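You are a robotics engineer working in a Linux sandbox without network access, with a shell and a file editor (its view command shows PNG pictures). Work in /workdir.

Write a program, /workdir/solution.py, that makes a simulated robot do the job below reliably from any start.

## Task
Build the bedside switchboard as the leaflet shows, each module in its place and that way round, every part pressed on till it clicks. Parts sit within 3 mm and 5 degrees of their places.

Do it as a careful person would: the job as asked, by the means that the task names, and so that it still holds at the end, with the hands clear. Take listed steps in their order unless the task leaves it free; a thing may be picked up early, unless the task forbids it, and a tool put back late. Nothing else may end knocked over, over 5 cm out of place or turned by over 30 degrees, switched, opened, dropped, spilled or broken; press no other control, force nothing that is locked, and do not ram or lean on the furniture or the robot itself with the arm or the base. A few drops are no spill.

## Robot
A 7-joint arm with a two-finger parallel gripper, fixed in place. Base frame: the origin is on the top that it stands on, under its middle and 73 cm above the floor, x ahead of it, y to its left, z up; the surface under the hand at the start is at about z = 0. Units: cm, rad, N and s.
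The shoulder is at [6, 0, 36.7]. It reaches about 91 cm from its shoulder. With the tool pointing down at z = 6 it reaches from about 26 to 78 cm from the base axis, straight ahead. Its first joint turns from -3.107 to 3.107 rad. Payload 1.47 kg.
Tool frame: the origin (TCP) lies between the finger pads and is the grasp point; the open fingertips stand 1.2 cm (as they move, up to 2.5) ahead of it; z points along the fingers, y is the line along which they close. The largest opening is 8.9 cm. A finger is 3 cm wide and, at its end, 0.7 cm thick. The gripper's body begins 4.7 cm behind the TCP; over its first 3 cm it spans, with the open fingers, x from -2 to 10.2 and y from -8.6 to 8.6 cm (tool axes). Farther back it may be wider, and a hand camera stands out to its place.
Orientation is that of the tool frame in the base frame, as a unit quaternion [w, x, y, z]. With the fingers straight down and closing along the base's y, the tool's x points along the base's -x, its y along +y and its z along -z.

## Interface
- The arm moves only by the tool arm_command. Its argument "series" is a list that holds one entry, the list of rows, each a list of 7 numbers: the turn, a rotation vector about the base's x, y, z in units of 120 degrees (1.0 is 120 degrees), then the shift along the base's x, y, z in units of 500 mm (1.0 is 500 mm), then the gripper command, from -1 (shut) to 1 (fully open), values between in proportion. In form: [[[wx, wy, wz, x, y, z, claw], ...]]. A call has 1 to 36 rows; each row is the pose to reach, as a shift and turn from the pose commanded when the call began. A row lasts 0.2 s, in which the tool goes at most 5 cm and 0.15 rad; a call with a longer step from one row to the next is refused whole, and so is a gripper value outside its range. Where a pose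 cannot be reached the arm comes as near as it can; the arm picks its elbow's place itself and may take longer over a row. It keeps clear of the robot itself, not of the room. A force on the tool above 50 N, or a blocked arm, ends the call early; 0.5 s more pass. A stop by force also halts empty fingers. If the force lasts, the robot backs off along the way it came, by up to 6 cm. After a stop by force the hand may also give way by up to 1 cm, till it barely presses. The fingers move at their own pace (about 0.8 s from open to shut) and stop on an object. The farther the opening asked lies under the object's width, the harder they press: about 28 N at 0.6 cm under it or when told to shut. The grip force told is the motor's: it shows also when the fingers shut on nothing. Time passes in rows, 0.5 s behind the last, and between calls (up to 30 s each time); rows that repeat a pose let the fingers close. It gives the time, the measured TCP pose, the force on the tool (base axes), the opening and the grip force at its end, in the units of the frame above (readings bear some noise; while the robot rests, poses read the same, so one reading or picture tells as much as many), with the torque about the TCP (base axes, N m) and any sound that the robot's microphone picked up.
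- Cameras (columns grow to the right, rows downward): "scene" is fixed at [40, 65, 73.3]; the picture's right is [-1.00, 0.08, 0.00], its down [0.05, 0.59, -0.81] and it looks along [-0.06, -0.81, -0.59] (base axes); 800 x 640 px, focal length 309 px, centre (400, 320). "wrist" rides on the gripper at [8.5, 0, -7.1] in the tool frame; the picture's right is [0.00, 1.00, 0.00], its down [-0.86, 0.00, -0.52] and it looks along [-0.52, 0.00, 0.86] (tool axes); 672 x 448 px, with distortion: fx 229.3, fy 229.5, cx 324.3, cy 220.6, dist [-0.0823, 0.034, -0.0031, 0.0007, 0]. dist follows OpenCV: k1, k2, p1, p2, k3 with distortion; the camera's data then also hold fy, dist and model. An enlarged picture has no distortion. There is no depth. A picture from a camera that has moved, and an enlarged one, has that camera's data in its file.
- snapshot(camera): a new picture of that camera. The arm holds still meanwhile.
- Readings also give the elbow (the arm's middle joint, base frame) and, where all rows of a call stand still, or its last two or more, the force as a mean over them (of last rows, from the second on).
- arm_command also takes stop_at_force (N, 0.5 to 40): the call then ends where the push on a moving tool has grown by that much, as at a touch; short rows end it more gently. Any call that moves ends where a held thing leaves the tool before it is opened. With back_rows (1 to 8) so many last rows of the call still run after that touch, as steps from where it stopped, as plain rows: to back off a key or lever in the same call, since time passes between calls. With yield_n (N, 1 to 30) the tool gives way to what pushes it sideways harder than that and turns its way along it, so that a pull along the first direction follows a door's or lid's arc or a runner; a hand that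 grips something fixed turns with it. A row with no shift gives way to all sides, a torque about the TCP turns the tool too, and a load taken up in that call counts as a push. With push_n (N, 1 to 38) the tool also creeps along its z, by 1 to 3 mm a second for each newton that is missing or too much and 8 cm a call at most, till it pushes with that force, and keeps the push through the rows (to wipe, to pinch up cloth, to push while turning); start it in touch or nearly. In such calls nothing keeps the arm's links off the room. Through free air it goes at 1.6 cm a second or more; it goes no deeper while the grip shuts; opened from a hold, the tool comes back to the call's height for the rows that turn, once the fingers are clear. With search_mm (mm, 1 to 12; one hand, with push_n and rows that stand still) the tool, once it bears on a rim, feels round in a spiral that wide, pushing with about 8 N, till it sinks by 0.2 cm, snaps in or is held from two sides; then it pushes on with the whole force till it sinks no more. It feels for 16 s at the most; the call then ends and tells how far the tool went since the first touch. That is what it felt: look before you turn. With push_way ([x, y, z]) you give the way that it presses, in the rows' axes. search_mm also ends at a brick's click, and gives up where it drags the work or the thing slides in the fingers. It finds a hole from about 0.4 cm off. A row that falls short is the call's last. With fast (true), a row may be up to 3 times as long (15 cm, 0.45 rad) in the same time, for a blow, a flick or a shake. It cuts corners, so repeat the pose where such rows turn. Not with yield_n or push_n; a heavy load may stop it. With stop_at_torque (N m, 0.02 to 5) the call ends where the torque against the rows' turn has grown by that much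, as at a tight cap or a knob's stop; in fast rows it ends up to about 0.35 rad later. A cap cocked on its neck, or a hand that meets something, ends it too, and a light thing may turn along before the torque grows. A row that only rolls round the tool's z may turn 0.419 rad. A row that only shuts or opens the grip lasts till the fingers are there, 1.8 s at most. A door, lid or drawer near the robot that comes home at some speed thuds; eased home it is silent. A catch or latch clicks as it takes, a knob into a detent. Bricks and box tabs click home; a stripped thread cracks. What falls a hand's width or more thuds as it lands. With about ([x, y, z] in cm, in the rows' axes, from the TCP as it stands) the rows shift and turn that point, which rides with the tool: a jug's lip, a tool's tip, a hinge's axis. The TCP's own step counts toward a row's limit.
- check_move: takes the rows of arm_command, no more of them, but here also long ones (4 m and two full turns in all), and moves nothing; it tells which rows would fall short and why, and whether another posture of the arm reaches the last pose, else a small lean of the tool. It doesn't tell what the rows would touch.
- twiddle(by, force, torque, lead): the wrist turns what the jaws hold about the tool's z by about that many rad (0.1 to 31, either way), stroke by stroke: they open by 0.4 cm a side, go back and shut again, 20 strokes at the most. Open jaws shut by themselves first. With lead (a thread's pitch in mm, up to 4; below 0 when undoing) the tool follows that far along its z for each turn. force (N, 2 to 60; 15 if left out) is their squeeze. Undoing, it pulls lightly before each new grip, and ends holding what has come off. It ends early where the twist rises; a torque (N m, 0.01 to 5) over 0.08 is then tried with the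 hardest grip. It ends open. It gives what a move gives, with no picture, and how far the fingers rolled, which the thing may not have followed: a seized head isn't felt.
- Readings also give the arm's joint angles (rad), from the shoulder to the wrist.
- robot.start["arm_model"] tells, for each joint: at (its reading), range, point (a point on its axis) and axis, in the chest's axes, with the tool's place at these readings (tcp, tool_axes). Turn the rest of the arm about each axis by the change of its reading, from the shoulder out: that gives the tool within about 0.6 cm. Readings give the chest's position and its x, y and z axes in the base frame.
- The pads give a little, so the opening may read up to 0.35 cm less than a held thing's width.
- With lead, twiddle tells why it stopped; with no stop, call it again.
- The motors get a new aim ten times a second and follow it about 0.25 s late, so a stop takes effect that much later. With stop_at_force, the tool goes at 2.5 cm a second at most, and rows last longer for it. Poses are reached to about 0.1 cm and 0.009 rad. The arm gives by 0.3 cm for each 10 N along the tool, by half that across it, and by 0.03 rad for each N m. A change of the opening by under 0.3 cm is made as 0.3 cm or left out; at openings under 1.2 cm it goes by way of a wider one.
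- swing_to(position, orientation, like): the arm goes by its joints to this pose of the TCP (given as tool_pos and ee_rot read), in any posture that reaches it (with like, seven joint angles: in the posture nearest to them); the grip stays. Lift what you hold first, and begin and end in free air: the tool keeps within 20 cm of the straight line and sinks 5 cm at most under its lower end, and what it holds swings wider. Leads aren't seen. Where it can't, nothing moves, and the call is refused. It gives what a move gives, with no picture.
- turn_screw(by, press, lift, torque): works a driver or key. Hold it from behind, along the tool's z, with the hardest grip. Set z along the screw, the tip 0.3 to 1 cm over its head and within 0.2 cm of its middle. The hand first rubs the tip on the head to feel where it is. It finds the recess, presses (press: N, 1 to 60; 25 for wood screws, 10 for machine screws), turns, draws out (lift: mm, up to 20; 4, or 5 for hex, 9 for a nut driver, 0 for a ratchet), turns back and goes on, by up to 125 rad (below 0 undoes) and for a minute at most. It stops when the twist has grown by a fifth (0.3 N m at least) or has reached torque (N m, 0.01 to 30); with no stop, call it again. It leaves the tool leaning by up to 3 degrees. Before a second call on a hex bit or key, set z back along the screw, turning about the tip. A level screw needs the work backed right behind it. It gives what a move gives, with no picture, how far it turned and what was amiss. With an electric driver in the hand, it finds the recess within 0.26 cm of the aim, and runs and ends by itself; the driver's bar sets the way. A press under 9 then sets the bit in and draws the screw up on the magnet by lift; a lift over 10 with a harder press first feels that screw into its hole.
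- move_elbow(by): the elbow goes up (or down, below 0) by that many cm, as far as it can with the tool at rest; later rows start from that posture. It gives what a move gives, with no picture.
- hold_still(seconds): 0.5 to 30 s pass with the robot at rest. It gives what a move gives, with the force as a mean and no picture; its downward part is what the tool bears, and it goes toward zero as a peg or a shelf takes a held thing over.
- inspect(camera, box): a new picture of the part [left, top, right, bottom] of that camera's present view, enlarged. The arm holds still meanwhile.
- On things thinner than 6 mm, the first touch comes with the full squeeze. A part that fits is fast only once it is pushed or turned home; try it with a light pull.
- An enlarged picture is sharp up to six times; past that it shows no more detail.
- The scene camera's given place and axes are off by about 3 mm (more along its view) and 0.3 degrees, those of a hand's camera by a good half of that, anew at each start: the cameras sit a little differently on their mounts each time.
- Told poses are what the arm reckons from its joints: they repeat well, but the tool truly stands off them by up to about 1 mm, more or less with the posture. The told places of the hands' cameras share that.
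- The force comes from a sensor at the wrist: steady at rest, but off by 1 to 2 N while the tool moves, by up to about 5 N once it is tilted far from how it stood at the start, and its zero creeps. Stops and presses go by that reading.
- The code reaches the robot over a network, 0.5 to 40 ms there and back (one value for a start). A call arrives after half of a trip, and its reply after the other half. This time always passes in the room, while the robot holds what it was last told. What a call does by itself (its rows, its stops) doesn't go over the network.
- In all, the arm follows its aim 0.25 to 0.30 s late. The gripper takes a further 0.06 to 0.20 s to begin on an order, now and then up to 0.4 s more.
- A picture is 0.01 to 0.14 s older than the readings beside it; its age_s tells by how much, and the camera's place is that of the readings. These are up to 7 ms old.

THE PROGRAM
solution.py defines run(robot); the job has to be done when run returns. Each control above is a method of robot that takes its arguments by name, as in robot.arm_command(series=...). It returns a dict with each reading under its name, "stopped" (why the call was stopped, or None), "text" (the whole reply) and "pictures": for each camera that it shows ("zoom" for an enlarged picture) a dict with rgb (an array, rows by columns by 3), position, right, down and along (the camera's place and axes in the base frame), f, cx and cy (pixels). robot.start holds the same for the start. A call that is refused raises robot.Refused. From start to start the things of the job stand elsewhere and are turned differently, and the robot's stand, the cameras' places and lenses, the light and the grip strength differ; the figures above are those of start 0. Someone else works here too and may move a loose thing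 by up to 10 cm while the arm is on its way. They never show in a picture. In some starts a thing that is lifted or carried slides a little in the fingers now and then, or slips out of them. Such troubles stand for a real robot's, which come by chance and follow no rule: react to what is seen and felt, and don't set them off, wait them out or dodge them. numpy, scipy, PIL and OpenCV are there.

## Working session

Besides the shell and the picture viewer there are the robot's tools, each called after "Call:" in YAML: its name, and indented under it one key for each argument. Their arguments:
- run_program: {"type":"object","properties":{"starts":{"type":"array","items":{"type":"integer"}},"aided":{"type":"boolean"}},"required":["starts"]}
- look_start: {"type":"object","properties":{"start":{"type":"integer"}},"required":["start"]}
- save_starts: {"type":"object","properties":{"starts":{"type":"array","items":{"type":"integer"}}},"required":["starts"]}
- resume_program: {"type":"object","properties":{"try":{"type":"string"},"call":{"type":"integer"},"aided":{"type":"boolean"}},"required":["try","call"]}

Start 0 reads:
time: 0.0
tool_pos: [30.74, -20.75, 27.45]
ee_rot: [0.0, 0.0, 1.0, 0.0]
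ft_force: [0.0, 0.0, 0.0]
wrist_torque: [0.0, 0.0, 0.0]
gripper_width: 8.9
gripper_force: 0.2
joint angles: [-0.784, -0.445, 0.082, 2.625, 0.044, 0.962, 2.409]
elbow: [0.7, 5.89, 65.39]
chest position: [0.0, 0.0, 36.71]
chest axes: [[1.0, -0.0002, 0.0], [0.0002, 1.0, 0.0], [0.0, 0.0, 1.0]]
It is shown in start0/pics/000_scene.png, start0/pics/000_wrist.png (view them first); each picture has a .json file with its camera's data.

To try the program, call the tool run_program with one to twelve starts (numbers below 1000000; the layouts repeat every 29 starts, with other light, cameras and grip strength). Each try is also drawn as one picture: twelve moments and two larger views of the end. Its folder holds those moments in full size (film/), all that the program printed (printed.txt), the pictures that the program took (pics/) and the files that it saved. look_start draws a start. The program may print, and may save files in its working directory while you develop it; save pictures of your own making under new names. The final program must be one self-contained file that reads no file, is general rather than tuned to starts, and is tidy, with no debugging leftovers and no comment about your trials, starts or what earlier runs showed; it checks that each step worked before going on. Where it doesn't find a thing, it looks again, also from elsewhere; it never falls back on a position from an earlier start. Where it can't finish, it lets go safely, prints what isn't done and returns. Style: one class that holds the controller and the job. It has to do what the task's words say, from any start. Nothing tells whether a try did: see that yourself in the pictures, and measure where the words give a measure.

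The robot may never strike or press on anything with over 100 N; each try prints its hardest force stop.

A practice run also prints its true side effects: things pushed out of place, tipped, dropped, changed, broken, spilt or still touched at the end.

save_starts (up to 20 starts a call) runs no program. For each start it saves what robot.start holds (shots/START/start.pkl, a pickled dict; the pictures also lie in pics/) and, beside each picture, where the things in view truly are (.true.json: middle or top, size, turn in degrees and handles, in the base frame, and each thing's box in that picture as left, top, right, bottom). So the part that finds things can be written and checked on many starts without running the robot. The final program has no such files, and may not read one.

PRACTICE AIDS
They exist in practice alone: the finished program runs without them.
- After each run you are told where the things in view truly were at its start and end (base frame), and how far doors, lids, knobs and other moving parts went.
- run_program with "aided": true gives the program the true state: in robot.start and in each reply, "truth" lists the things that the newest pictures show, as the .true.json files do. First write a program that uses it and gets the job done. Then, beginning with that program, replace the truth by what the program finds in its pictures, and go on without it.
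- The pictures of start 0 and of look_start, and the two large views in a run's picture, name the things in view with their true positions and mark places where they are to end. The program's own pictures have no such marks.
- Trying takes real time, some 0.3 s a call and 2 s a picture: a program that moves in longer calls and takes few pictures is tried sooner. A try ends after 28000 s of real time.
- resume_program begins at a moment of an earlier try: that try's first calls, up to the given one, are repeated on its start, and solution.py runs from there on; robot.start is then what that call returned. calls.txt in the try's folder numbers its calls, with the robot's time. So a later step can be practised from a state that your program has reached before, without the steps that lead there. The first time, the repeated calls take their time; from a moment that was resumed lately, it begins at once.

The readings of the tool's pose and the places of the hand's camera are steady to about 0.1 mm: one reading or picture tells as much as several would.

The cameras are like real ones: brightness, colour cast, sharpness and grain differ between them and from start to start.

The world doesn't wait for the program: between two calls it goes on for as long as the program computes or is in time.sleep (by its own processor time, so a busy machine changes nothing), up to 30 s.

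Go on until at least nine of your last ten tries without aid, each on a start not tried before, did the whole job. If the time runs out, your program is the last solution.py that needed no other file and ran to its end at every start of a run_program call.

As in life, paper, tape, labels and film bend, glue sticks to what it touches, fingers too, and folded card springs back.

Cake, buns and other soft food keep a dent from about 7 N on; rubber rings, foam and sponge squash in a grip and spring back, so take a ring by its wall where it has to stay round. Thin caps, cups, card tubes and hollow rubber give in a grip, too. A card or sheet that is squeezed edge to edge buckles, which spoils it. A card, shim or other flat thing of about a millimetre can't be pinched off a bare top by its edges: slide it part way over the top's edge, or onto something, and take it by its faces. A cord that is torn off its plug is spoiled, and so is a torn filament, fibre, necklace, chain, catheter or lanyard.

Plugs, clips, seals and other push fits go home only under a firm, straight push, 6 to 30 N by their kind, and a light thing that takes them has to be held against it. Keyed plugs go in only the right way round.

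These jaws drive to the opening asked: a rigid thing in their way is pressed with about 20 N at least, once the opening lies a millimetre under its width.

```bash
cd /workdir; ls -laR . | head -50; cat start0/pics/*.json; nproc; python3 -c "import cv2, numpy, scipy; print(cv2.__version__, numpy.__version__, scipy.__version__)"
```

```text
.:
total 16
drwxr-xr-x  4 agent agent 4096 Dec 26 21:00 .
drwxr-xr-x 22 root  root  4096 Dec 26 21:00 ..
drwxr-xr-x  2 agent agent 4096 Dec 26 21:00 pics
drwxr-xr-x  3 agent agent 4096 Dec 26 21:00 start0

./pics:
total 8
drwxr-xr-x 2 agent agent 4096 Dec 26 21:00 .
drwxr-xr-x 4 agent agent 4096 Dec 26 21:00 ..

./start0:
total 12
drwxr-xr-x 3 agent agent 4096 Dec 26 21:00 .
drwxr-xr-x 4 agent agent 4096 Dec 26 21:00 ..
drwxr-xr-x 2 agent agent 4096 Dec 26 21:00 pics

./start0/pics:
total 1040
drwxr-xr-x 2 agent agent   4096 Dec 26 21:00 .
drwxr-xr-x 3 agent agent   4096 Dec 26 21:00 ..
-rw-r--r-- 1 agent agent    191 Jan  1  1970 000_scene.json
-rw-r--r-- 1 agent agent 591632 Jan  1  1970 000_scene.png
-rw-r--r-- 1 agent agent    272 Jan  1  1970 000_wrist.json
-rw-r--r-- 1 agent agent 452833 Jan  1  1970 000_wrist.png
{"position": [40.0, 65.0, 73.3], "right": [-0.9968, 0.0803, 0.0], "down": [0.0472, 0.586, -0.8089], "along": [-0.0649, -0.8063, -0.5879], "f": 309.1, "cx": 400.0, "cy": 320.0, "age_s": 0.048}{"position": [22.23, -20.72, 34.52], "right": [-0.0008, 1.0, -0.0004], "down": [0.8564, 0.0009, 0.5164], "along": [0.5164, 0.0002, -0.8564], "f": 229.3, "cx": 324.3, "cy": 220.6, "fy": 229.5, "dist": [-0.0823, 0.034, -0.0031, 0.0007, 0], "model": "radial", "age_s": 0.057}2
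4.12.0 2.3.5 1.16.1
```

View /workdir/start0/pics/000_scene.png

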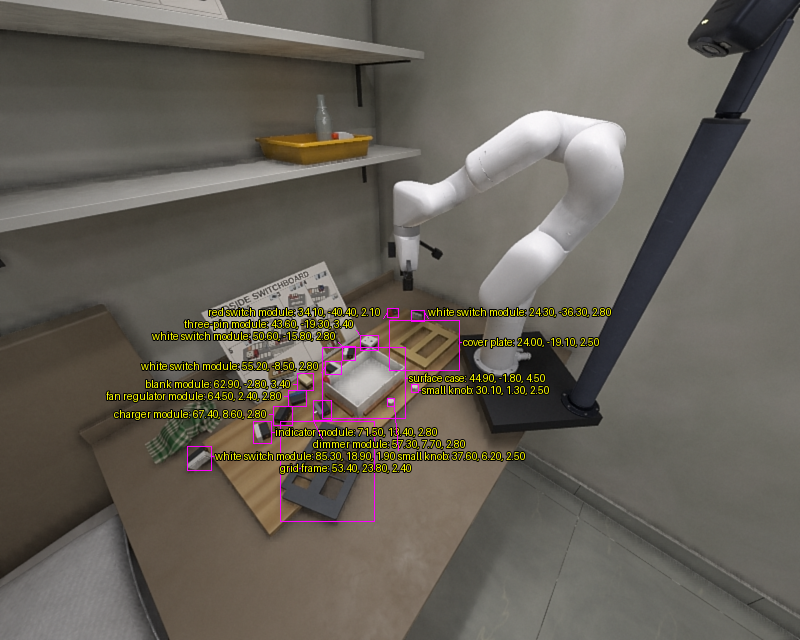

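View /workdir/start0/pics/000_wrist.png

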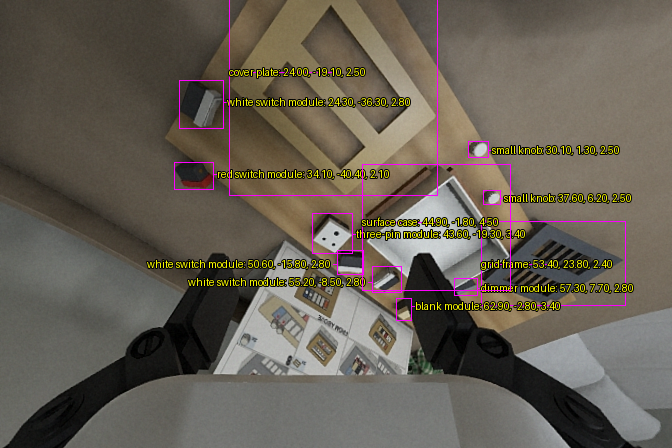

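Call:
save_starts:
  starts: [0,1,2,3,4,5,6,7,8,9,10,11,12,13,14,15,16,17,18,19]

```text
shots/0: start.pkl, pics/000_scene.true.json, pics/000_wrist.true.json
shots/1: start.pkl, pics/000_scene.true.json, pics/000_wrist.true.json
shots/2: start.pkl, pics/000_scene.true.json, pics/000_wrist.true.json
shots/3: start.pkl, pics/000_scene.true.json, pics/000_wrist.true.json
shots/4: start.pkl, pics/000_scene.true.json, pics/000_wrist.true.json
shots/5: start.pkl, pics/000_scene.true.json, pics/000_wrist.true.json
shots/6: start.pkl, pics/000_scene.true.json, pics/000_wrist.true.json
shots/7: start.pkl, pics/000_scene.true.json, pics/000_wrist.true.json
shots/8: start.pkl, pics/000_scene.true.json, pics/000_wrist.true.json
shots/9: start.pkl, pics/000_scene.true.json, pics/000_wrist.true.json
shots/10: start.pkl, pics/000_scene.true.json, pics/000_wrist.true.json
shots/11: start.pkl, pics/000_scene.true.json, pics/000_wrist.true.json
shots/12: start.pkl, pics/000_scene.true.json, pics/000_wrist.true.json
shots/13: start.pkl, pics/000_scene.true.json, pics/000_wrist.true.json
shots/14: start.pkl, pics/000_scene.true.json, pics/000_wrist.true.json
shots/15: start.pkl, pics/000_scene.true.json, pics/000_wrist.true.json
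shots/16: start.pkl, pics/000_scene.true.json, pics/000_wrist.true.json
shots/17: start.pkl, pics/000_scene.true.json, pics/000_wrist.true.json
shots/18: start.pkl, pics/000_scene.true.json, pics/000_wrist.true.json
shots/19: start.pkl, pics/000_scene.true.json, pics/000_wrist.true.json
```

Call:
look_start:
  start: 1

```text
time: 0.0
tool_pos: [46.26, 2.21, 34.07]
ee_rot: [0.0, 0.0, 1.0, 0.0]
ft_force: [0.0, 0.0, 0.0]
wrist_torque: [0.0, 0.0, 0.0]
gripper_width: 8.87
gripper_force: 0.1
joint angles: [1.58, 1.063, -2.004, 2.161, 0.916, 1.606, 2.435]
elbow: [10.6, 24.58, 52.91]
chest position: [-0.02, -0.02, 36.69]
chest axes: [[1.0, -0.0002, 0.0], [0.0002, 1.0, 0.0], [0.0, 0.0, 1.0]]
pictures: runs/002_start1/pics/000_scene.png, runs/002_start1/pics/000_wrist.png
```

```bash
cd /workdir; ls -R shots/0; cat shots/0/pics/000_scene.true.json; echo; cat shots/0/pics/000_wrist.true.json; python3 -c "
import pickle
d=pickle.load(open('shots/0/start.pkl','rb'))
for k,v in d.items():
    if k=='pictures':
        for c,p in v.items(): print(c,{a:(b if a!='rgb' else b.shape) for a,b in p.items()})
    else: print(k,v)
"
```

```text
shots/0:
pics
start.pkl

shots/0/pics:
000_scene.json
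000_scene.png
000_scene.true.json
000_wrist.json
000_wrist.png
000_wrist.true.json
{"time_s": 0.0, "things": [{"name": "grid frame", "centre": [53.4, 23.8, 2.4], "size": [20.0, 15.0, 1.4], "yaw": -114.0, "tilt": 0, "foot_top_z": [1.7, 3.1], "box": [280, 421, 374, 521]}, {"name": "indicator module", "centre": [71.5, 13.4, 2.8], "size": [2.2, 4.5, 3.5], "yaw": -153.0, "tilt": 87, "foot_top_z": [1.6, 4.0], "box": [253, 421, 271, 443]}, {"name": "white switch module", "centre": [85.3, 18.9, 1.9], "size": [2.2, 4.5, 3.6], "yaw": 37.0, "tilt": 92, "foot_top_z": [0.0, 3.9], "box": [187, 446, 211, 470]}, {"name": "white switch module", "centre": [50.6, -15.8, 2.8], "size": [2.2, 4.5, 3.6], "yaw": 173.0, "tilt": 87, "foot_top_z": [1.6, 4.0], "box": [342, 346, 355, 360]}, {"name": "white switch module", "centre": [24.3, -36.3, 2.8], "size": [2.2, 4.5, 3.6], "yaw": -126.0, "tilt": 87, "foot_top_z": [1.6, 4.0], "box": [411, 310, 424, 321]}, {"name": "white switch module", "centre": [55.2, -8.5, 2.8], "size": [2.2, 4.5, 3.6], "yaw": 48.0, "tilt": 87, "foot_top_z": [1.6, 4.0], "box": [325, 361, 341, 374]}, {"name": "dimmer module", "centre": [57.3, 7.7, 2.8], "size": [2.2, 4.5, 4.3], "yaw": -149.0, "tilt": 87, "foot_top_z": [1.6, 4.0], "box": [313, 400, 331, 420]}, {"name": "fan regulator module", "centre": [64.5, 2.4, 2.8], "size": [2.2, 4.5, 4.3], "yaw": 109.0, "tilt": 87, "foot_top_z": [1.6, 4.0], "box": [288, 390, 306, 406]}, {"name": "three-pin module", "centre": [43.6, -19.3, 3.4], "size": [4.5, 4.5, 3.3], "yaw": 54.0, "tilt": 0, "foot_top_z": [1.7, 5.0], "box": [360, 335, 378, 350]}, {"name": "red switch module", "centre": [34.1, -40.4, 2.1], "size": [2.2, 4.5, 3.6], "yaw": -51.0, "tilt": 102, "foot_top_z": [-0.1, 4.3], "box": [387, 308, 398, 317]}, {"name": "charger module", "centre":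 [67.4, 8.6, 2.8], "size": [2.2, 4.5, 3.3], "yaw": -12.0, "tilt": 87, "foot_top_z": [1.6, 4.0], "box": [273, 406, 292, 425]}, {"name": "blank module", "centre": [62.9, -2.8, 3.4], "size": [2.2, 4.5, 3.3], "yaw": -135.0, "tilt": 0, "foot_top_z": [1.7, 5.0], "box": [297, 373, 313, 390]}, {"name": "cover plate", "centre": [24.0, -19.1, 2.5], "size": [20.9, 15.9, 1.6], "yaw": -135.0, "tilt": 0, "foot_top_z": [1.7, 3.3], "box": [389, 320, 459, 370]}, {"name": "small knob", "centre": [37.6, 6.2, 2.5], "size": [1.9, 1.9, 1.5], "yaw": -154.0, "tilt": 0, "foot_top_z": [1.7, 3.2], "box": [387, 398, 394, 406]}, {"name": "small knob", "centre": [30.1, 1.3, 2.5], "size": [1.9, 1.9, 1.5], "yaw": 48.0, "tilt": 0, "foot_top_z": [1.7, 3.2], "box": [411, 384, 418, 392]}, {"name": "surface case", "centre": [44.9, -1.8, 4.5], "size": [20.0, 15.0, 5.6], "yaw": -135.0, "tilt": 0, "foot_top_z": [1.7, 7.3], "box": [322, 347, 405, 418]}]}
{"time_s": 0.0, "things": [{"name": "grid frame", "centre": [53.4, 23.8, 2.4], "size": [20.0, 15.0, 1.4], "yaw": -114.0, "tilt": 0, "foot_top_z": [1.7, 3.1], "box": [481, 221, 625, 305]}, {"name": "indicator module", "centre": [71.5, 13.4, 2.8], "size": [2.2, 4.5, 3.5], "yaw": -153.0, "tilt": 87, "foot_top_z": [1.6, 4.0]}, {"name": "white switch module", "centre": [85.3, 18.9, 1.9], "size": [2.2, 4.5, 3.6], "yaw": 37.0, "tilt": 92, "foot_top_z": [0.0, 3.9]}, {"name": "white switch module", "centre": [50.6, -15.8, 2.8], "size": [2.2, 4.5, 3.6], "yaw": 173.0, "tilt": 87, "foot_top_z": [1.6, 4.0], "box": [337, 250, 363, 274]}, {"name": "white switch module", "centre": [24.3, -36.3, 2.8], "size": [2.2, 4.5, 3.6], "yaw": -126.0, "tilt": 87, "foot_top_z": [1.6, 4.0], "box": [179, 80, 223, 128]}, {"name": "white switch module", "centre": [55.2, -8.5, 2.8], "size": [2.2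, 4.5, 3.6], "yaw": 48.0, "tilt": 87, "foot_top_z": [1.6, 4.0], "box": [372, 266, 401, 292]}, {"name": "dimmer module", "centre": [57.3, 7.7, 2.8], "size": [2.2, 4.5, 4.3], "yaw": -149.0, "tilt": 87, "foot_top_z": [1.6, 4.0], "box": [454, 278, 477, 295]}, {"name": "fan regulator module", "centre": [64.5, 2.4, 2.8], "size": [2.2, 4.5, 4.3], "yaw": 109.0, "tilt": 87, "foot_top_z": [1.6, 4.0]}, {"name": "three-pin module", "centre": [43.6, -19.3, 3.4], "size": [4.5, 4.5, 3.3], "yaw": 54.0, "tilt": 0, "foot_top_z": [1.7, 5.0], "box": [312, 213, 352, 253]}, {"name": "red switch module", "centre": [34.1, -40.4, 2.1], "size": [2.2, 4.5, 3.6], "yaw": -51.0, "tilt": 102, "foot_top_z": [-0.1, 4.3], "box": [174, 162, 213, 189]}, {"name": "charger module", "centre": [67.4, 8.6, 2.8], "size": [2.2, 4.5, 3.3], "yaw": -12.0, "tilt": 87, "foot_top_z": [1.6, 4.0]}, {"name": "blank module", "centre": [62.9, -2.8, 3.4], "size": [2.2, 4.5, 3.3], "yaw": -135.0, "tilt": 0, "foot_top_z": [1.7, 5.0], "box": [396, 298, 411, 320]}, {"name": "cover plate", "centre": [24.0, -19.1, 2.5], "size": [20.9, 15.9, 1.6], "yaw": -135.0, "tilt": 0, "foot_top_z": [1.7, 3.3], "box": [229, -52, 437, 195]}, {"name": "small knob", "centre": [37.6, 6.2, 2.5], "size": [1.9, 1.9, 1.5], "yaw": -154.0, "tilt": 0, "foot_top_z": [1.7, 3.2], "box": [483, 190, 500, 204]}, {"name": "small knob", "centre": [30.1, 1.3, 2.5], "size": [1.9, 1.9, 1.5], "yaw": 48.0, "tilt": 0, "foot_top_z": [1.7, 3.2], "box": [468, 141, 488, 157]}, {"name": "surface case", "centre": [44.9, -1.8, 4.5], "size": [20.0, 15.0, 5.6], "yaw": -135.0, "tilt": 0, "foot_top_z": [1.7, 7.3], "box": [362, 164, 510, 290]}]}stopped None
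text time: 0.0
tool_pos: [30.74, -20.75, 27.45]
ee_rot: [0.0, 0.0, 1.0, 0.0]
ft_force: [0.0, 0.0, 0.0]
wrist_torque: [0.0, 0.0, 0.0]
gripper_width: 8.9
gripper_force: 0.2
joint angles: [-0.784, -0.445, 0.082, 2.625, 0.044, 0.962, 2.409]
elbow: [0.7, 5.89, 65.39]
chest position: [0.0, 0.0, 36.71]
chest axes: [[1.0, -0.0002, 0.0], [0.0002, 1.0, 0.0], [0.0, 0.0, 1.0]]
time 0.0
tool_pos [30.74, -20.75, 27.45]
ee_rot [0.0, 0.0, 1.0, 0.0]
ft_force [0.0, 0.0, 0.0]
wrist_torque [0.0, 0.0, 0.0]
gripper_width 8.9
gripper_force 0.2
joint angles [-0.784, -0.445, 0.082, 2.625, 0.044, 0.962, 2.409]
elbow [0.7, 5.89, 65.39]
chest position [0.0, 0.0, 36.71]
chest axes [[1.0, -0.0002, 0.0], [0.0002, 1.0, 0.0], [0.0, 0.0, 1.0]]
scene {'position': array([40. , 65. , 73.3]), 'right': array([-0.9968,  0.0803,  0.    ]), 'down': array([ 0.0472,  0.586 , -0.8089]), 'along': array([-0.0649, -0.8063, -0.5879]), 'f': 309.1, 'cx': 400.0, 'cy': 320.0, 'age_s': 0.048, 'rgb': (640, 800, 3)}
wrist {'position': array([ 22.23, -20.72,  34.52]), 'right': array([-8.e-04,  1.e+00, -4.e-04]), 'down': array([0.8564, 0.0009, 0.5164]), 'along': array([ 5.164e-01,  2.000e-04, -8.564e-01]), 'f': 229.3, 'cx': 324.3, 'cy': 220.6, 'fy': 229.5, 'dist': array([-0.0823,  0.034 , -0.0031,  0.0007,  0.    ]), 'model': 'radial', 'age_s': 0.057, 'rgb': (448, 672, 3)}
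arm_model {'at': [-0.78313, -0.44488, 0.08168, 2.62428, 0.04311, 0.96115, 2.40768], 'range': [[-3.05433, 3.05433], [-2.02458, 2.05949], [-3.05433, 3.05433], [-0.05236, 3.15905], [-3.05433, 3.05433], [-1.65806, 3.10669], [-3.05433, 3.05433]], 'point': [[6.0, 0.0, 0.0], [6.0, 0.0, 0.0], [-2.94, 8.89, 26.45], [0.71, 5.87, 28.7], [25.08, -15.66, 15.44], [25.08, -15.66, 15.44], [30.73, -20.75, 5.75]], 'axis': [[0.0, 0.0, 1.0], [0.7055, 0.7088, 0.0], [-0.305, 0.3036, 0.9027], [0.6509, 0.7584, -0.0351], [0.6089, -0.5491, -0.5725], [0.6698, 0.7425, 0.0002], [0.0002, 0.0001, -1.0]], 'slides': [False, False, False, False, False, False, False], 'tcp': [30.73, -20.75, -9.23], 'tool_axes': [[-1.0, 0.0001, -0.0002], [0.0001, 1.0, 0.0001], [0.0002, 0.0001, -1.0]]}
```

View /workdir/runs/002_start1/pics/000_scene.png

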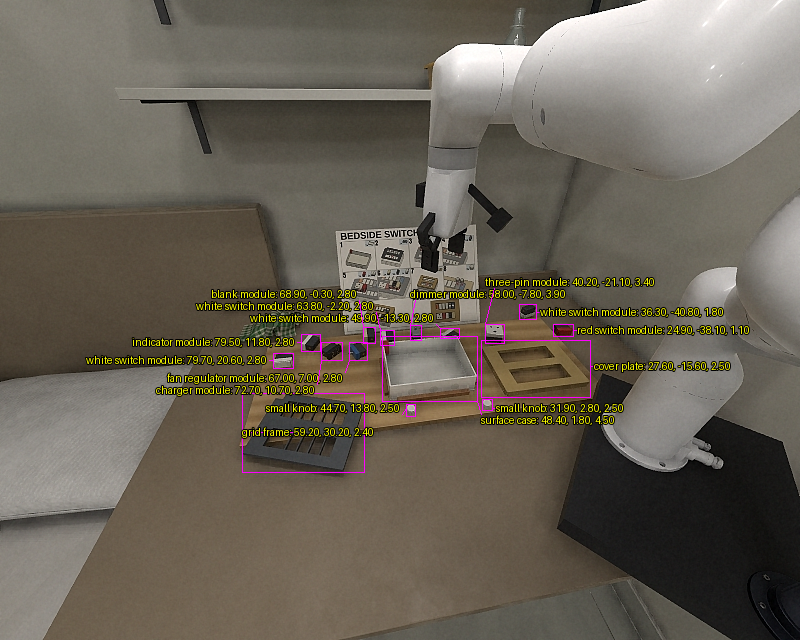

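View /workdir/runs/002_start1/pics/000_wrist.png

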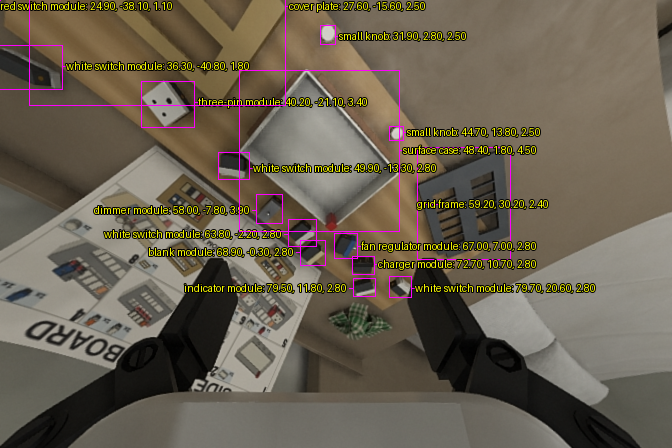

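```bash
cd /workdir; cat > solution.py <<'EOF'
import numpy as np
def run(robot):
    r = robot.inspect(camera="scene", box=[330,220,490,345])
    print(r["text"]); print({k:(v if k!='rgb' else v.shape) for k,v in r["pictures"]["zoom"].items()})
    r = robot.inspect(camera="scene", box=[240,380,380,480])
    r = robot.inspect(camera="scene", box=[370,320,500,420])
    r = robot.inspect(camera="scene", box=[470,290,600,400])
    r = robot.inspect(camera="scene", box=[260,300,390,400])
    r = robot.inspect(camera="wrist", box=[0,140,320,400])
    print(r["text"]); print({k:(v if k!='rgb' else v.shape) for k,v in r["pictures"]["zoom"].items()})
    r = robot.inspect(camera="wrist", box=[410,150,530,270])
    r = robot.inspect(camera="wrist", box=[230,60,410,240])
    r = robot.inspect(camera="wrist", box=[250,180,420,310])
EOF
python3 - <<'EOF'
import json,glob
for s in range(20):
    t=json.load(open(f'/workdir/shots/{s}/pics/000_scene.true.json'))['things']
    print('---',s)
    for x in t: print('  ',x['name'].ljust(22),x['centre'],x['size'],x['yaw'],x['tilt'],x['foot_top_z'], {k:v for k,v in x.items() if k not in('name','centre','size','yaw','tilt','foot_top_z','box')} or '')
    if s>6: break
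EOF
```

```text
--- 0
   grid frame             [53.4, 23.8, 2.4] [20.0, 15.0, 1.4] -114.0 0 [1.7, 3.1] 
   indicator module       [71.5, 13.4, 2.8] [2.2, 4.5, 3.5] -153.0 87 [1.6, 4.0] 
   white switch module    [85.3, 18.9, 1.9] [2.2, 4.5, 3.6] 37.0 92 [0.0, 3.9] 
   white switch module    [50.6, -15.8, 2.8] [2.2, 4.5, 3.6] 173.0 87 [1.6, 4.0] 
   white switch module    [24.3, -36.3, 2.8] [2.2, 4.5, 3.6] -126.0 87 [1.6, 4.0] 
   white switch module    [55.2, -8.5, 2.8] [2.2, 4.5, 3.6] 48.0 87 [1.6, 4.0] 
   dimmer module          [57.3, 7.7, 2.8] [2.2, 4.5, 4.3] -149.0 87 [1.6, 4.0] 
   fan regulator module   [64.5, 2.4, 2.8] [2.2, 4.5, 4.3] 109.0 87 [1.6, 4.0] 
   three-pin module       [43.6, -19.3, 3.4] [4.5, 4.5, 3.3] 54.0 0 [1.7, 5.0] 
   red switch module      [34.1, -40.4, 2.1] [2.2, 4.5, 3.6] -51.0 102 [-0.1, 4.3] 
   charger module         [67.4, 8.6, 2.8] [2.2, 4.5, 3.3] -12.0 87 [1.6, 4.0] 
   blank module           [62.9, -2.8, 3.4] [2.2, 4.5, 3.3] -135.0 0 [1.7, 5.0] 
   cover plate            [24.0, -19.1, 2.5] [20.9, 15.9, 1.6] -135.0 0 [1.7, 3.3] 
   small knob             [37.6, 6.2, 2.5] [1.9, 1.9, 1.5] -154.0 0 [1.7, 3.2] 
   small knob             [30.1, 1.3, 2.5] [1.9, 1.9, 1.5] 48.0 0 [1.7, 3.2] 
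   surface case           [44.9, -1.8, 4.5] [20.0, 15.0, 5.6] -135.0 0 [1.7, 7.3] 
--- 1
   grid frame             [59.2, 30.2, 2.4] [20.0, 15.0, 1.4] -154.0 0 [1.7, 3.1] 
   indicator module       [79.5, 11.8, 2.8] [2.2, 4.5, 3.5] -160.0 87 [1.6, 4.0] 
   white switch module    [79.7, 20.6, 2.8] [2.2, 4.5, 3.6] -45.0 87 [1.6, 4.0] 
   white switch module    [49.9, -13.3, 2.8] [2.2, 4.5, 3.6] 169.0 87 [1.6, 4.0] 
   white switch module    [36.3, -40.8, 1.8] [2.2, 4.5, 3.6] -28.0 180 [0.0, 3.6] 
   white switch module    [63.8, -2.2, 2.8] [2.2, 4.5, 3.6] -138.0 87 [1.6, 4.0] 
   dimmer module          [58.0, -7.8, 3.9] [2.2, 4.5, 4.3] -135.0 0 [1.7, 6.0] 
   fan regulator module   [67.0, 7.0, 2.8] [2.2, 4.5, 4.3] -112.0 87 [1.6, 4.0] 
   three-pin module       [40.2, -21.1, 3.4] [4.5, 4.5, 3.3] 27.0 0 [1.7, 5.0] 
   red switch module      [24.9, -38.1, 1.1] [2.2, 4.5, 3.6] -53.0 87 [-0.1, 2.3] 
   charger module         [72.7, 10.7, 2.8] [2.2, 4.5, 3.3] -1.0 87 [1.6, 4.0] 
   blank module           [68.9, -0.3, 2.8] [2.2, 4.5, 3.3] -135.0 87 [1.6, 4.0] 
   cover plate            [27.6, -15.6, 2.5] [20.9, 15.9, 1.6] -135.0 0 [1.7, 3.3] 
   small knob             [44.7, 13.8, 2.5] [1.9, 1.9, 1.5] 26.0 0 [1.7, 3.2] 
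   small knob             [31.9, 2.8, 2.5] [1.9, 1.9, 1.5] -153.0 0 [1.7, 3.2] 
   surface case           [48.4, 1.8, 4.5] [20.0, 15.0, 5.6] -135.0 0 [1.7, 7.3] 
--- 2
   grid frame             [30.3, 51.6, 2.4] [20.0, 15.0, 1.4] -8.0 0 [1.7, 3.1] 
   indicator module       [46.6, 59.5, 1.8] [2.2, 4.5, 3.5] 120.0 180 [0.0, 3.5] 
   white switch module    [49.9, 45.1, 2.8] [2.2, 4.5, 3.6] -84.0 87 [1.6, 4.0] 
   white switch module    [45.6, 8.6, 2.8] [2.2, 4.5, 3.6] 6.0 87 [1.6, 4.0] 
   white switch module    [45.2, -12.0, 2.8] [2.2, 4.5, 3.6] -156.0 87 [1.6, 4.0] 
   white switch module    [45.1, 24.0, 2.8] [2.2, 4.5, 3.6] 86.0 87 [1.6, 4.0] 
   dimmer module          [33.2, 33.4, 2.8] [2.2, 4.5, 4.3] -122.0 87 [1.6, 4.0] 
   fan regulator module   [47.7, 32.9, 2.8] [2.2, 4.5, 4.3] 141.0 87 [1.6, 4.0] 
   three-pin module       [46.6, -3.8, 3.4] [4.5, 4.5, 3.3] -76.0 0 [1.7, 5.0] 
   red switch module      [51.8, -23.3, 2.5] [2.2, 4.5, 3.6] 4.0 70 [-0.3, 5.3] 
   charger module         [46.5, 39.5, 3.4] [2.2, 4.5, 3.3] -90.0 0 [1.7, 5.0] 
   blank module           [46.5, 27.5, 3.4] [2.2, 4.5, 3.3] -90.0 0 [1.7, 5.0] 
   cover plate            [30.5, -11.5, 2.5] [20.9, 15.9, 1.6] -90.0 0 [1.7, 3.3] 
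   small knob             [22.3, 24.2, 2.5] [1.9, 1.9, 1.5] -73.0 0 [1.7, 3.2] 
   small knob             [17.6, 5.1, 0.8] [1.9, 1.9, 1.5] 72.0 0 [0.0, 1.5] 
   surface case           [33.0, 15.5, 4.5] [20.0, 15.0, 5.6] -90.0 0 [1.7, 7.3] 
--- 3
   grid frame             [22.9, 33.7, 2.4] [20.0, 15.0, 1.4] -170.0 0 [1.7, 3.1] 
   indicator module       [45.7, 47.8, 2.1] [2.2, 4.5, 3.5] 86.0 83 [-0.2, 4.5] 
   white switch module    [37.3, 49.2, 1.8] [2.2, 4.5, 3.6] 66.0 0 [0.0, 3.6] 
   white switch module    [43.0, -10.5, 2.8] [2.2, 4.5, 3.6] -62.0 87 [1.6, 4.0] 
   white switch module    [42.9, -20.6, 2.8] [2.2, 4.5, 3.6] -37.0 87 [1.6, 4.0] 
   white switch module    [45.2, 12.8, 2.8] [2.2, 4.5, 3.6] -56.0 87 [1.6, 4.0] 
   dimmer module          [46.5, 5.5, 3.9] [2.2, 4.5, 4.3] -90.0 0 [1.7, 6.0] 
   fan regulator module   [33.3, 18.9, 2.8] [2.2, 4.5, 4.3] 77.0 87 [1.6, 4.0] 
   three-pin module       [48.4, 0.5, 3.4] [4.5, 4.5, 3.3] 90.0 0 [1.7, 5.0] 
   red switch module      [43.2, -31.2, 2.8] [2.2, 4.5, 3.6] -64.0 87 [1.6, 4.0] 
   charger module         [49.0, 35.1, 2.8] [2.2, 4.5, 3.3] 93.0 87 [1.6, 4.0] 
   blank module           [40.6, 26.1, 2.8] [2.2, 4.5, 3.3] 43.0 87 [1.6, 4.0] 
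   cover plate            [30.5, -21.5, 2.5] [20.9, 15.9, 1.6] -90.0 0 [1.7, 3.3] 
   small knob             [17.1, -1.7, 0.9] [1.9, 1.9, 1.5] -88.0 90 [-0.4, 2.2] 
   small knob             [19.9, 12.7, 2.5] [1.9, 1.9, 1.5] 78.0 0 [1.7, 3.2] Traceback (most recent call last):
  File "<stdin>", line 5, in <module>
KeyError: 'size'
```

Call:
run_program:
  starts: [1]

```text
start 1: the program ran to its end; ended at 0 s after 9 calls; force stops 0; side effects: none; picture: runs/003_start1/film.png
truly, at the start (base frame, cm): grid frame middle [59.2, 30.2, 2.4], turned -154.0 degrees; indicator module middle [79.5, 11.8, 2.8], turned -160.0 degrees; white switch module middle [79.7, 20.6, 2.8], turned -45.0 degrees; white switch module middle [49.9, -13.3, 2.8], turned 169.0 degrees; white switch module middle [36.3, -40.8, 1.8], turned -28.0 degrees; white switch module middle [63.8, -2.2, 2.8], turned -138.0 degrees; dimmer module middle [58.0, -7.8, 3.9], turned -135.0 degrees; fan regulator module middle [67.0, 7.0, 2.8], turned -112.0 degrees; three-pin module middle [40.2, -21.1, 3.4], turned 27.0 degrees; red switch module middle [24.9, -38.1, 1.1], turned -53.0 degrees; charger module middle [72.7, 10.7, 2.8], turned -1.0 degrees; blank module middle [68.9, -0.3, 2.8], turned -135.0 degrees; cover plate middle [27.6, -15.6, 2.5], turned -135.0 degrees; small knob middle [44.7, 13.8, 2.5], turned 26.0 degrees; small knob middle [31.9, 2.8, 2.5], turned -153.0 degrees; surface case middle [48.4, 1.8, 4.5], turned -135.0 degrees
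truly, at the end (base frame, cm): grid frame middle [59.2, 30.2, 2.4], turned -154.0 degrees; indicator module middle [79.5, 11.8, 2.8], turned -160.0 degrees; white switch module middle [79.7, 20.6, 2.8], turned -45.0 degrees; white switch module middle [49.9, -13.3, 2.8], turned 169.0 degrees; white switch module middle [36.3, -40.8, 1.8], turned -28.0 degrees; white switch module middle [63.8, -2.2, 2.8], turned -138.0 degrees; dimmer module middle [58.0, -7.8, 3.9], turned -135.0 degrees; fan regulator module middle [67.0, 7.0, 2.8], turned -112.0 degrees; three-pin module middle [40.2, -21.1, 3.4], turned 27.0 degrees; red switch module middle [24.9, -38.1, 1.1], turned -53.0 degrees; charger module middle [72.7, 10.7, 2.8], turned -1.0 degrees; blank module middle [68.9, -0.3, 2.8], turned -135.0 degrees; cover plate middle [27.6, -15.6, 2.5], turned -135.0 degrees; small knob middle [44.7, 13.8, 2.5], turned 26.0 degrees; small knob middle [31.9, 2.8, 2.5], turned -153.0 degrees; surface case middle [48.4, 1.8, 4.5], turned -135.0 degrees
5.00 times; it has an f, cx and cy of its own
{'position': array([22. , 50. , 57.3]), 'right': array([-0.8054, -0.5928,  0.    ]), 'down': array([-0.3473,  0.4719, -0.8104]), 'along': array([ 0.4804, -0.6527, -0.5859]), 'f': 1538.6, 'cx': 350.0, 'cy': 507.5, 'age_s': 0.035, 'rgb': (640, 800, 3)}
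1.63 times; it has an f, cx and cy of its own
{'position': array([37.7 ,  2.2 , 41.13]), 'right': array([-0.0015,  1.    ,  0.001 ]), 'down': array([8.564e-01, 8.000e-04, 5.163e-01]), 'along': array([ 0.5163,  0.0016, -0.8564]), 'f': 374.8, 'cx': 610.9, 'cy': 136.1, 'age_s': 0.025, 'rgb': (448, 672, 3)}
```

```bash
cd /workdir; ls -R runs/003_start1; cat runs/003_start1/calls.txt
```

```text
runs/003_start1:
calls.txt
film
film.png
pics
printed.txt
solution.py

runs/003_start1/film:
00_0s.png
01_0s.png
02_0s.png
03_0s.png
04_0s.png
05_0s.png
06_0s.png
07_0s.png
08_0s.png
09_0s.png
10_0s.png
11_0s.png

runs/003_start1/pics:
000_scene.json
000_scene.png
000_wrist.json
000_wrist.png
001_zoom.json
001_zoom.png
002_zoom.json
002_zoom.png
003_zoom.json
003_zoom.png
004_zoom.json
004_zoom.png
005_zoom.json
005_zoom.png
006_zoom.json
006_zoom.png
007_zoom.json
007_zoom.png
008_zoom.json
008_zoom.png
009_zoom.json
009_zoom.png
1 0.0 s inspect
2 0.1 s inspect
3 0.1 s inspect
4 0.1 s inspect
5 0.1 s inspect
6 0.2 s inspect
7 0.2 s inspect
8 0.2 s inspect
9 0.2 s inspect
```

View /workdir/runs/003_start1/pics/001_zoom.png

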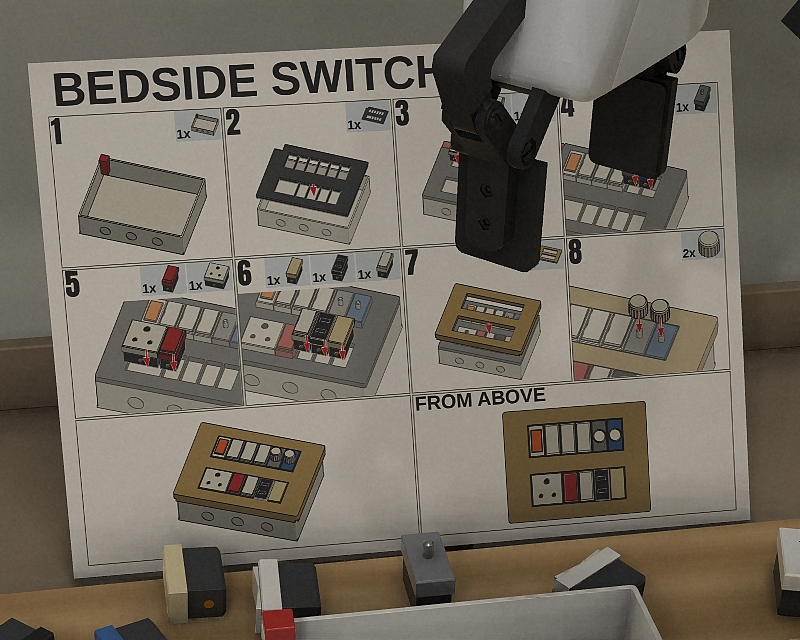

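View /workdir/runs/003_start1/pics/002_zoom.png

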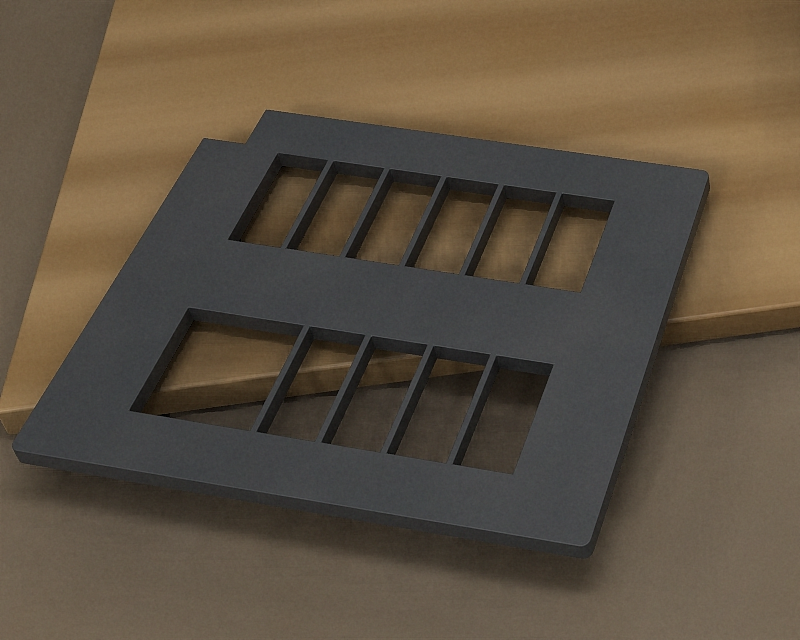

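View /workdir/runs/003_start1/pics/003_zoom.png

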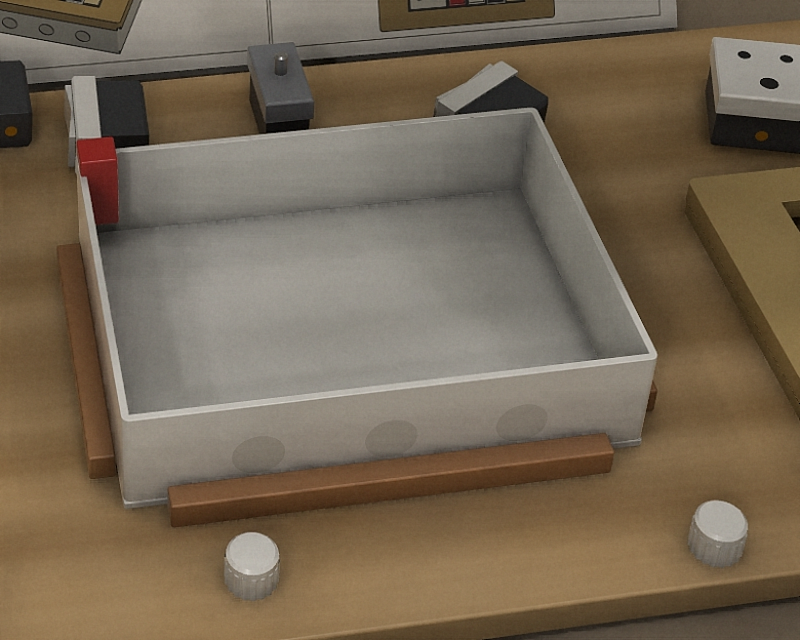

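View /workdir/runs/003_start1/pics/005_zoom.png

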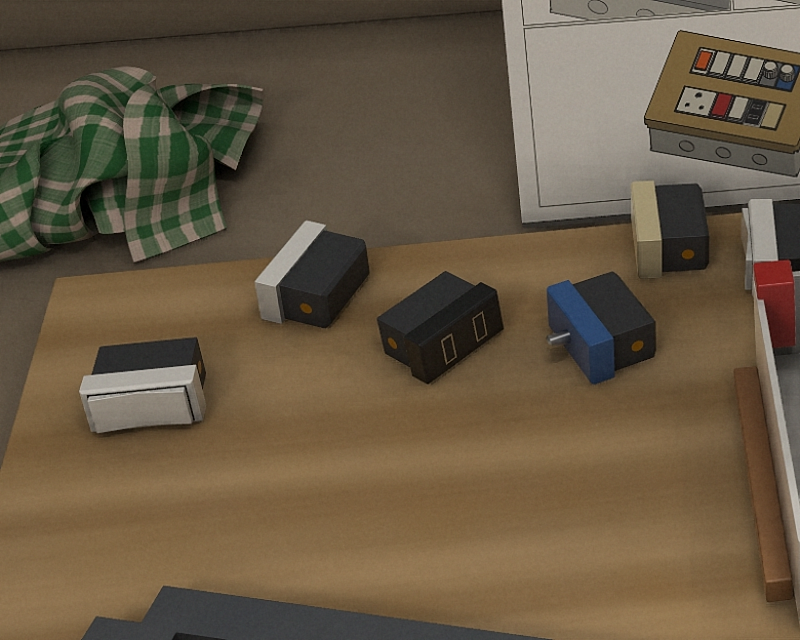

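View /workdir/runs/003_start1/film.png

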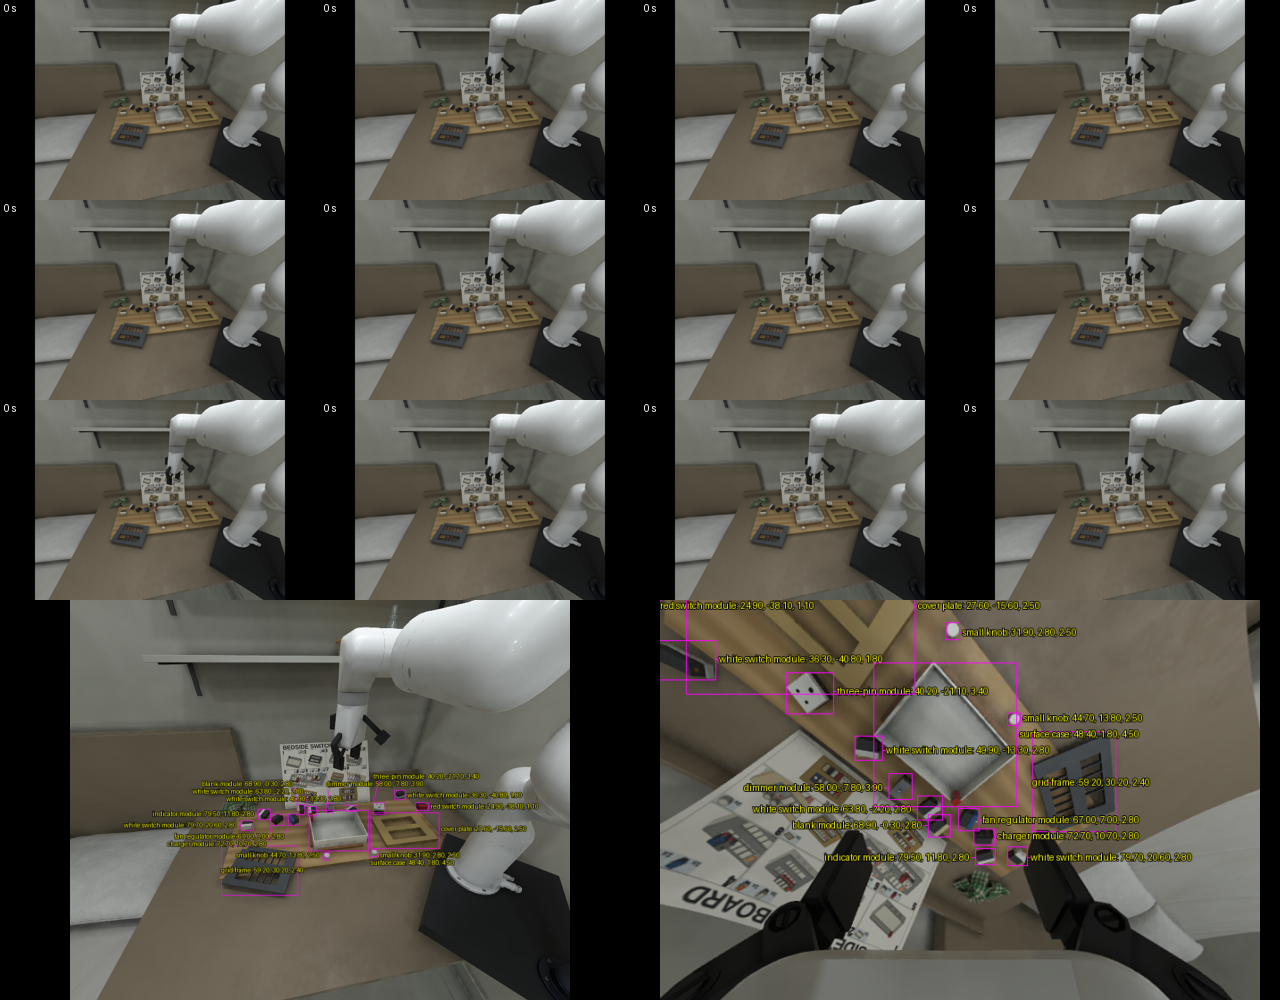

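```bash
cd /workdir; python3 - <<'EOF'
import json,glob,pickle,numpy as np
for s in range(20):
    t=json.load(open(f'/workdir/shots/{s}/pics/000_scene.true.json'))['things']
    d=pickle.load(open(f'shots/{s}/start.pkl','rb'))
    c=[x for x in t if x['name']=='surface case'][0]
    a=np.radians(c['yaw']); R=np.array([[np.cos(a),np.sin(a)],[-np.sin(a),np.cos(a)]])
    print('---',s,'case',c['centre'],c['yaw'],'tool',d['tool_pos'],'cam',d['pictures']['scene']['position'], d['pictures']['scene']['f'], len(t))
    o=[]
    for x in t:
        if x is c: continue
        p=R@(np.array(x['centre'][:2])-c['centre'][:2])
        if 'size' not in x: print('   NOSIZE',x); continue
        o.append('%s(%.0f,%.0f,%.1f|r%.0f|y%.0f t%d)'%(x['name'][:5],p[0],p[1],x['centre'][2],np.hypot(*x['centre'][:2]),(x['yaw']-c['yaw']+180)%360-180,x['tilt']))
    print('  ',' '.join(o))
EOF
```

```text
--- 0 case [44.9, -1.8, 4.5] -135.0 tool [30.74, -20.75, 27.45] cam [40.  65.  73.3] 309.1 16
   grid (-24,-12,2.4|r58|y21 t0) indic(-30,8,2.8|r73|y-18 t87) white(-43,14,1.9|r87|y172 t92) white(6,14,2.8|r53|y-52 t87) white(39,10,2.8|r44|y9 t87) white(-3,12,2.8|r56|y-177 t87) dimme(-15,2,2.8|r58|y-14 t87) fan r(-17,11,2.8|r65|y-116 t87) three(13,11,3.4|r48|y-171 t0) red s(35,20,2.1|r53|y84 t102) charg(-23,9,2.8|r68|y123 t87) blank(-12,13,3.4|r63|y0 t0) cover(27,-3,2.5|r31|y0 t0) small(-0,-11,2.5|r38|y-19 t0) small(8,-13,2.5|r30|y-177 t0)
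--- 1 case [48.4, 1.8, 4.5] -135.0 tool [46.26, 2.21, 34.07] cam [22.  50.  57.3] 307.7 16
   grid (-28,-12,2.4|r66|y-19 t0) indic(-29,15,2.8|r80|y-25 t87) white(-35,9,2.8|r82|y90 t87) white(10,12,2.8|r52|y-56 t87) white(39,22,1.8|r55|y107 t180) white(-8,14,2.8|r64|y-3 t87) dimme(-0,14,3.9|r59|y0 t0) fan r(-17,9,2.8|r67|y23 t87) three(22,10,3.4|r45|y162 t0) red s(45,12,1.1|r46|y82 t87) charg(-23,11,2.8|r73|y134 t87) blank(-13,16,2.8|r69|y0 t87) cover(27,-2,2.5|r32|y0 t0) small(-6,-11,2.5|r47|y161 t0) small(11,-12,2.5|r32|y-18 t0)
--- 2 case [33.0, 15.5, 4.5] -90.0 tool [27.13, 39.4, 28.85] cam [40.   65.   57.31] 376.4 16
   grid (-36,-3,2.4|r60|y82 t0) indic(-44,14,1.8|r76|y-150 t180) white(-30,17,2.8|r67|y6 t87) white(7,13,2.8|r46|y96 t87) white(28,12,2.8|r47|y-66 t87) white(-8,12,2.8|r51|y176 t87) dimme(-18,0,2.8|r47|y-32 t87) fan r(-17,15,2.8|r58|y-129 t87) three(19,14,3.4|r47|y14 t0) red s(39,19,2.5|r57|y94 t70) charg(-24,14,3.4|r61|y0 t0) blank(-12,14,3.4|r54|y0 t0) cover(27,-3,2.5|r33|y0 t0) small(-9,-11,2.5|r33|y17 t0) small(10,-15,0.8|r18|y162 t0)Traceback (most recent call last):
  File "<stdin>", line 5, in <module>
IndexError: list index out of range
```

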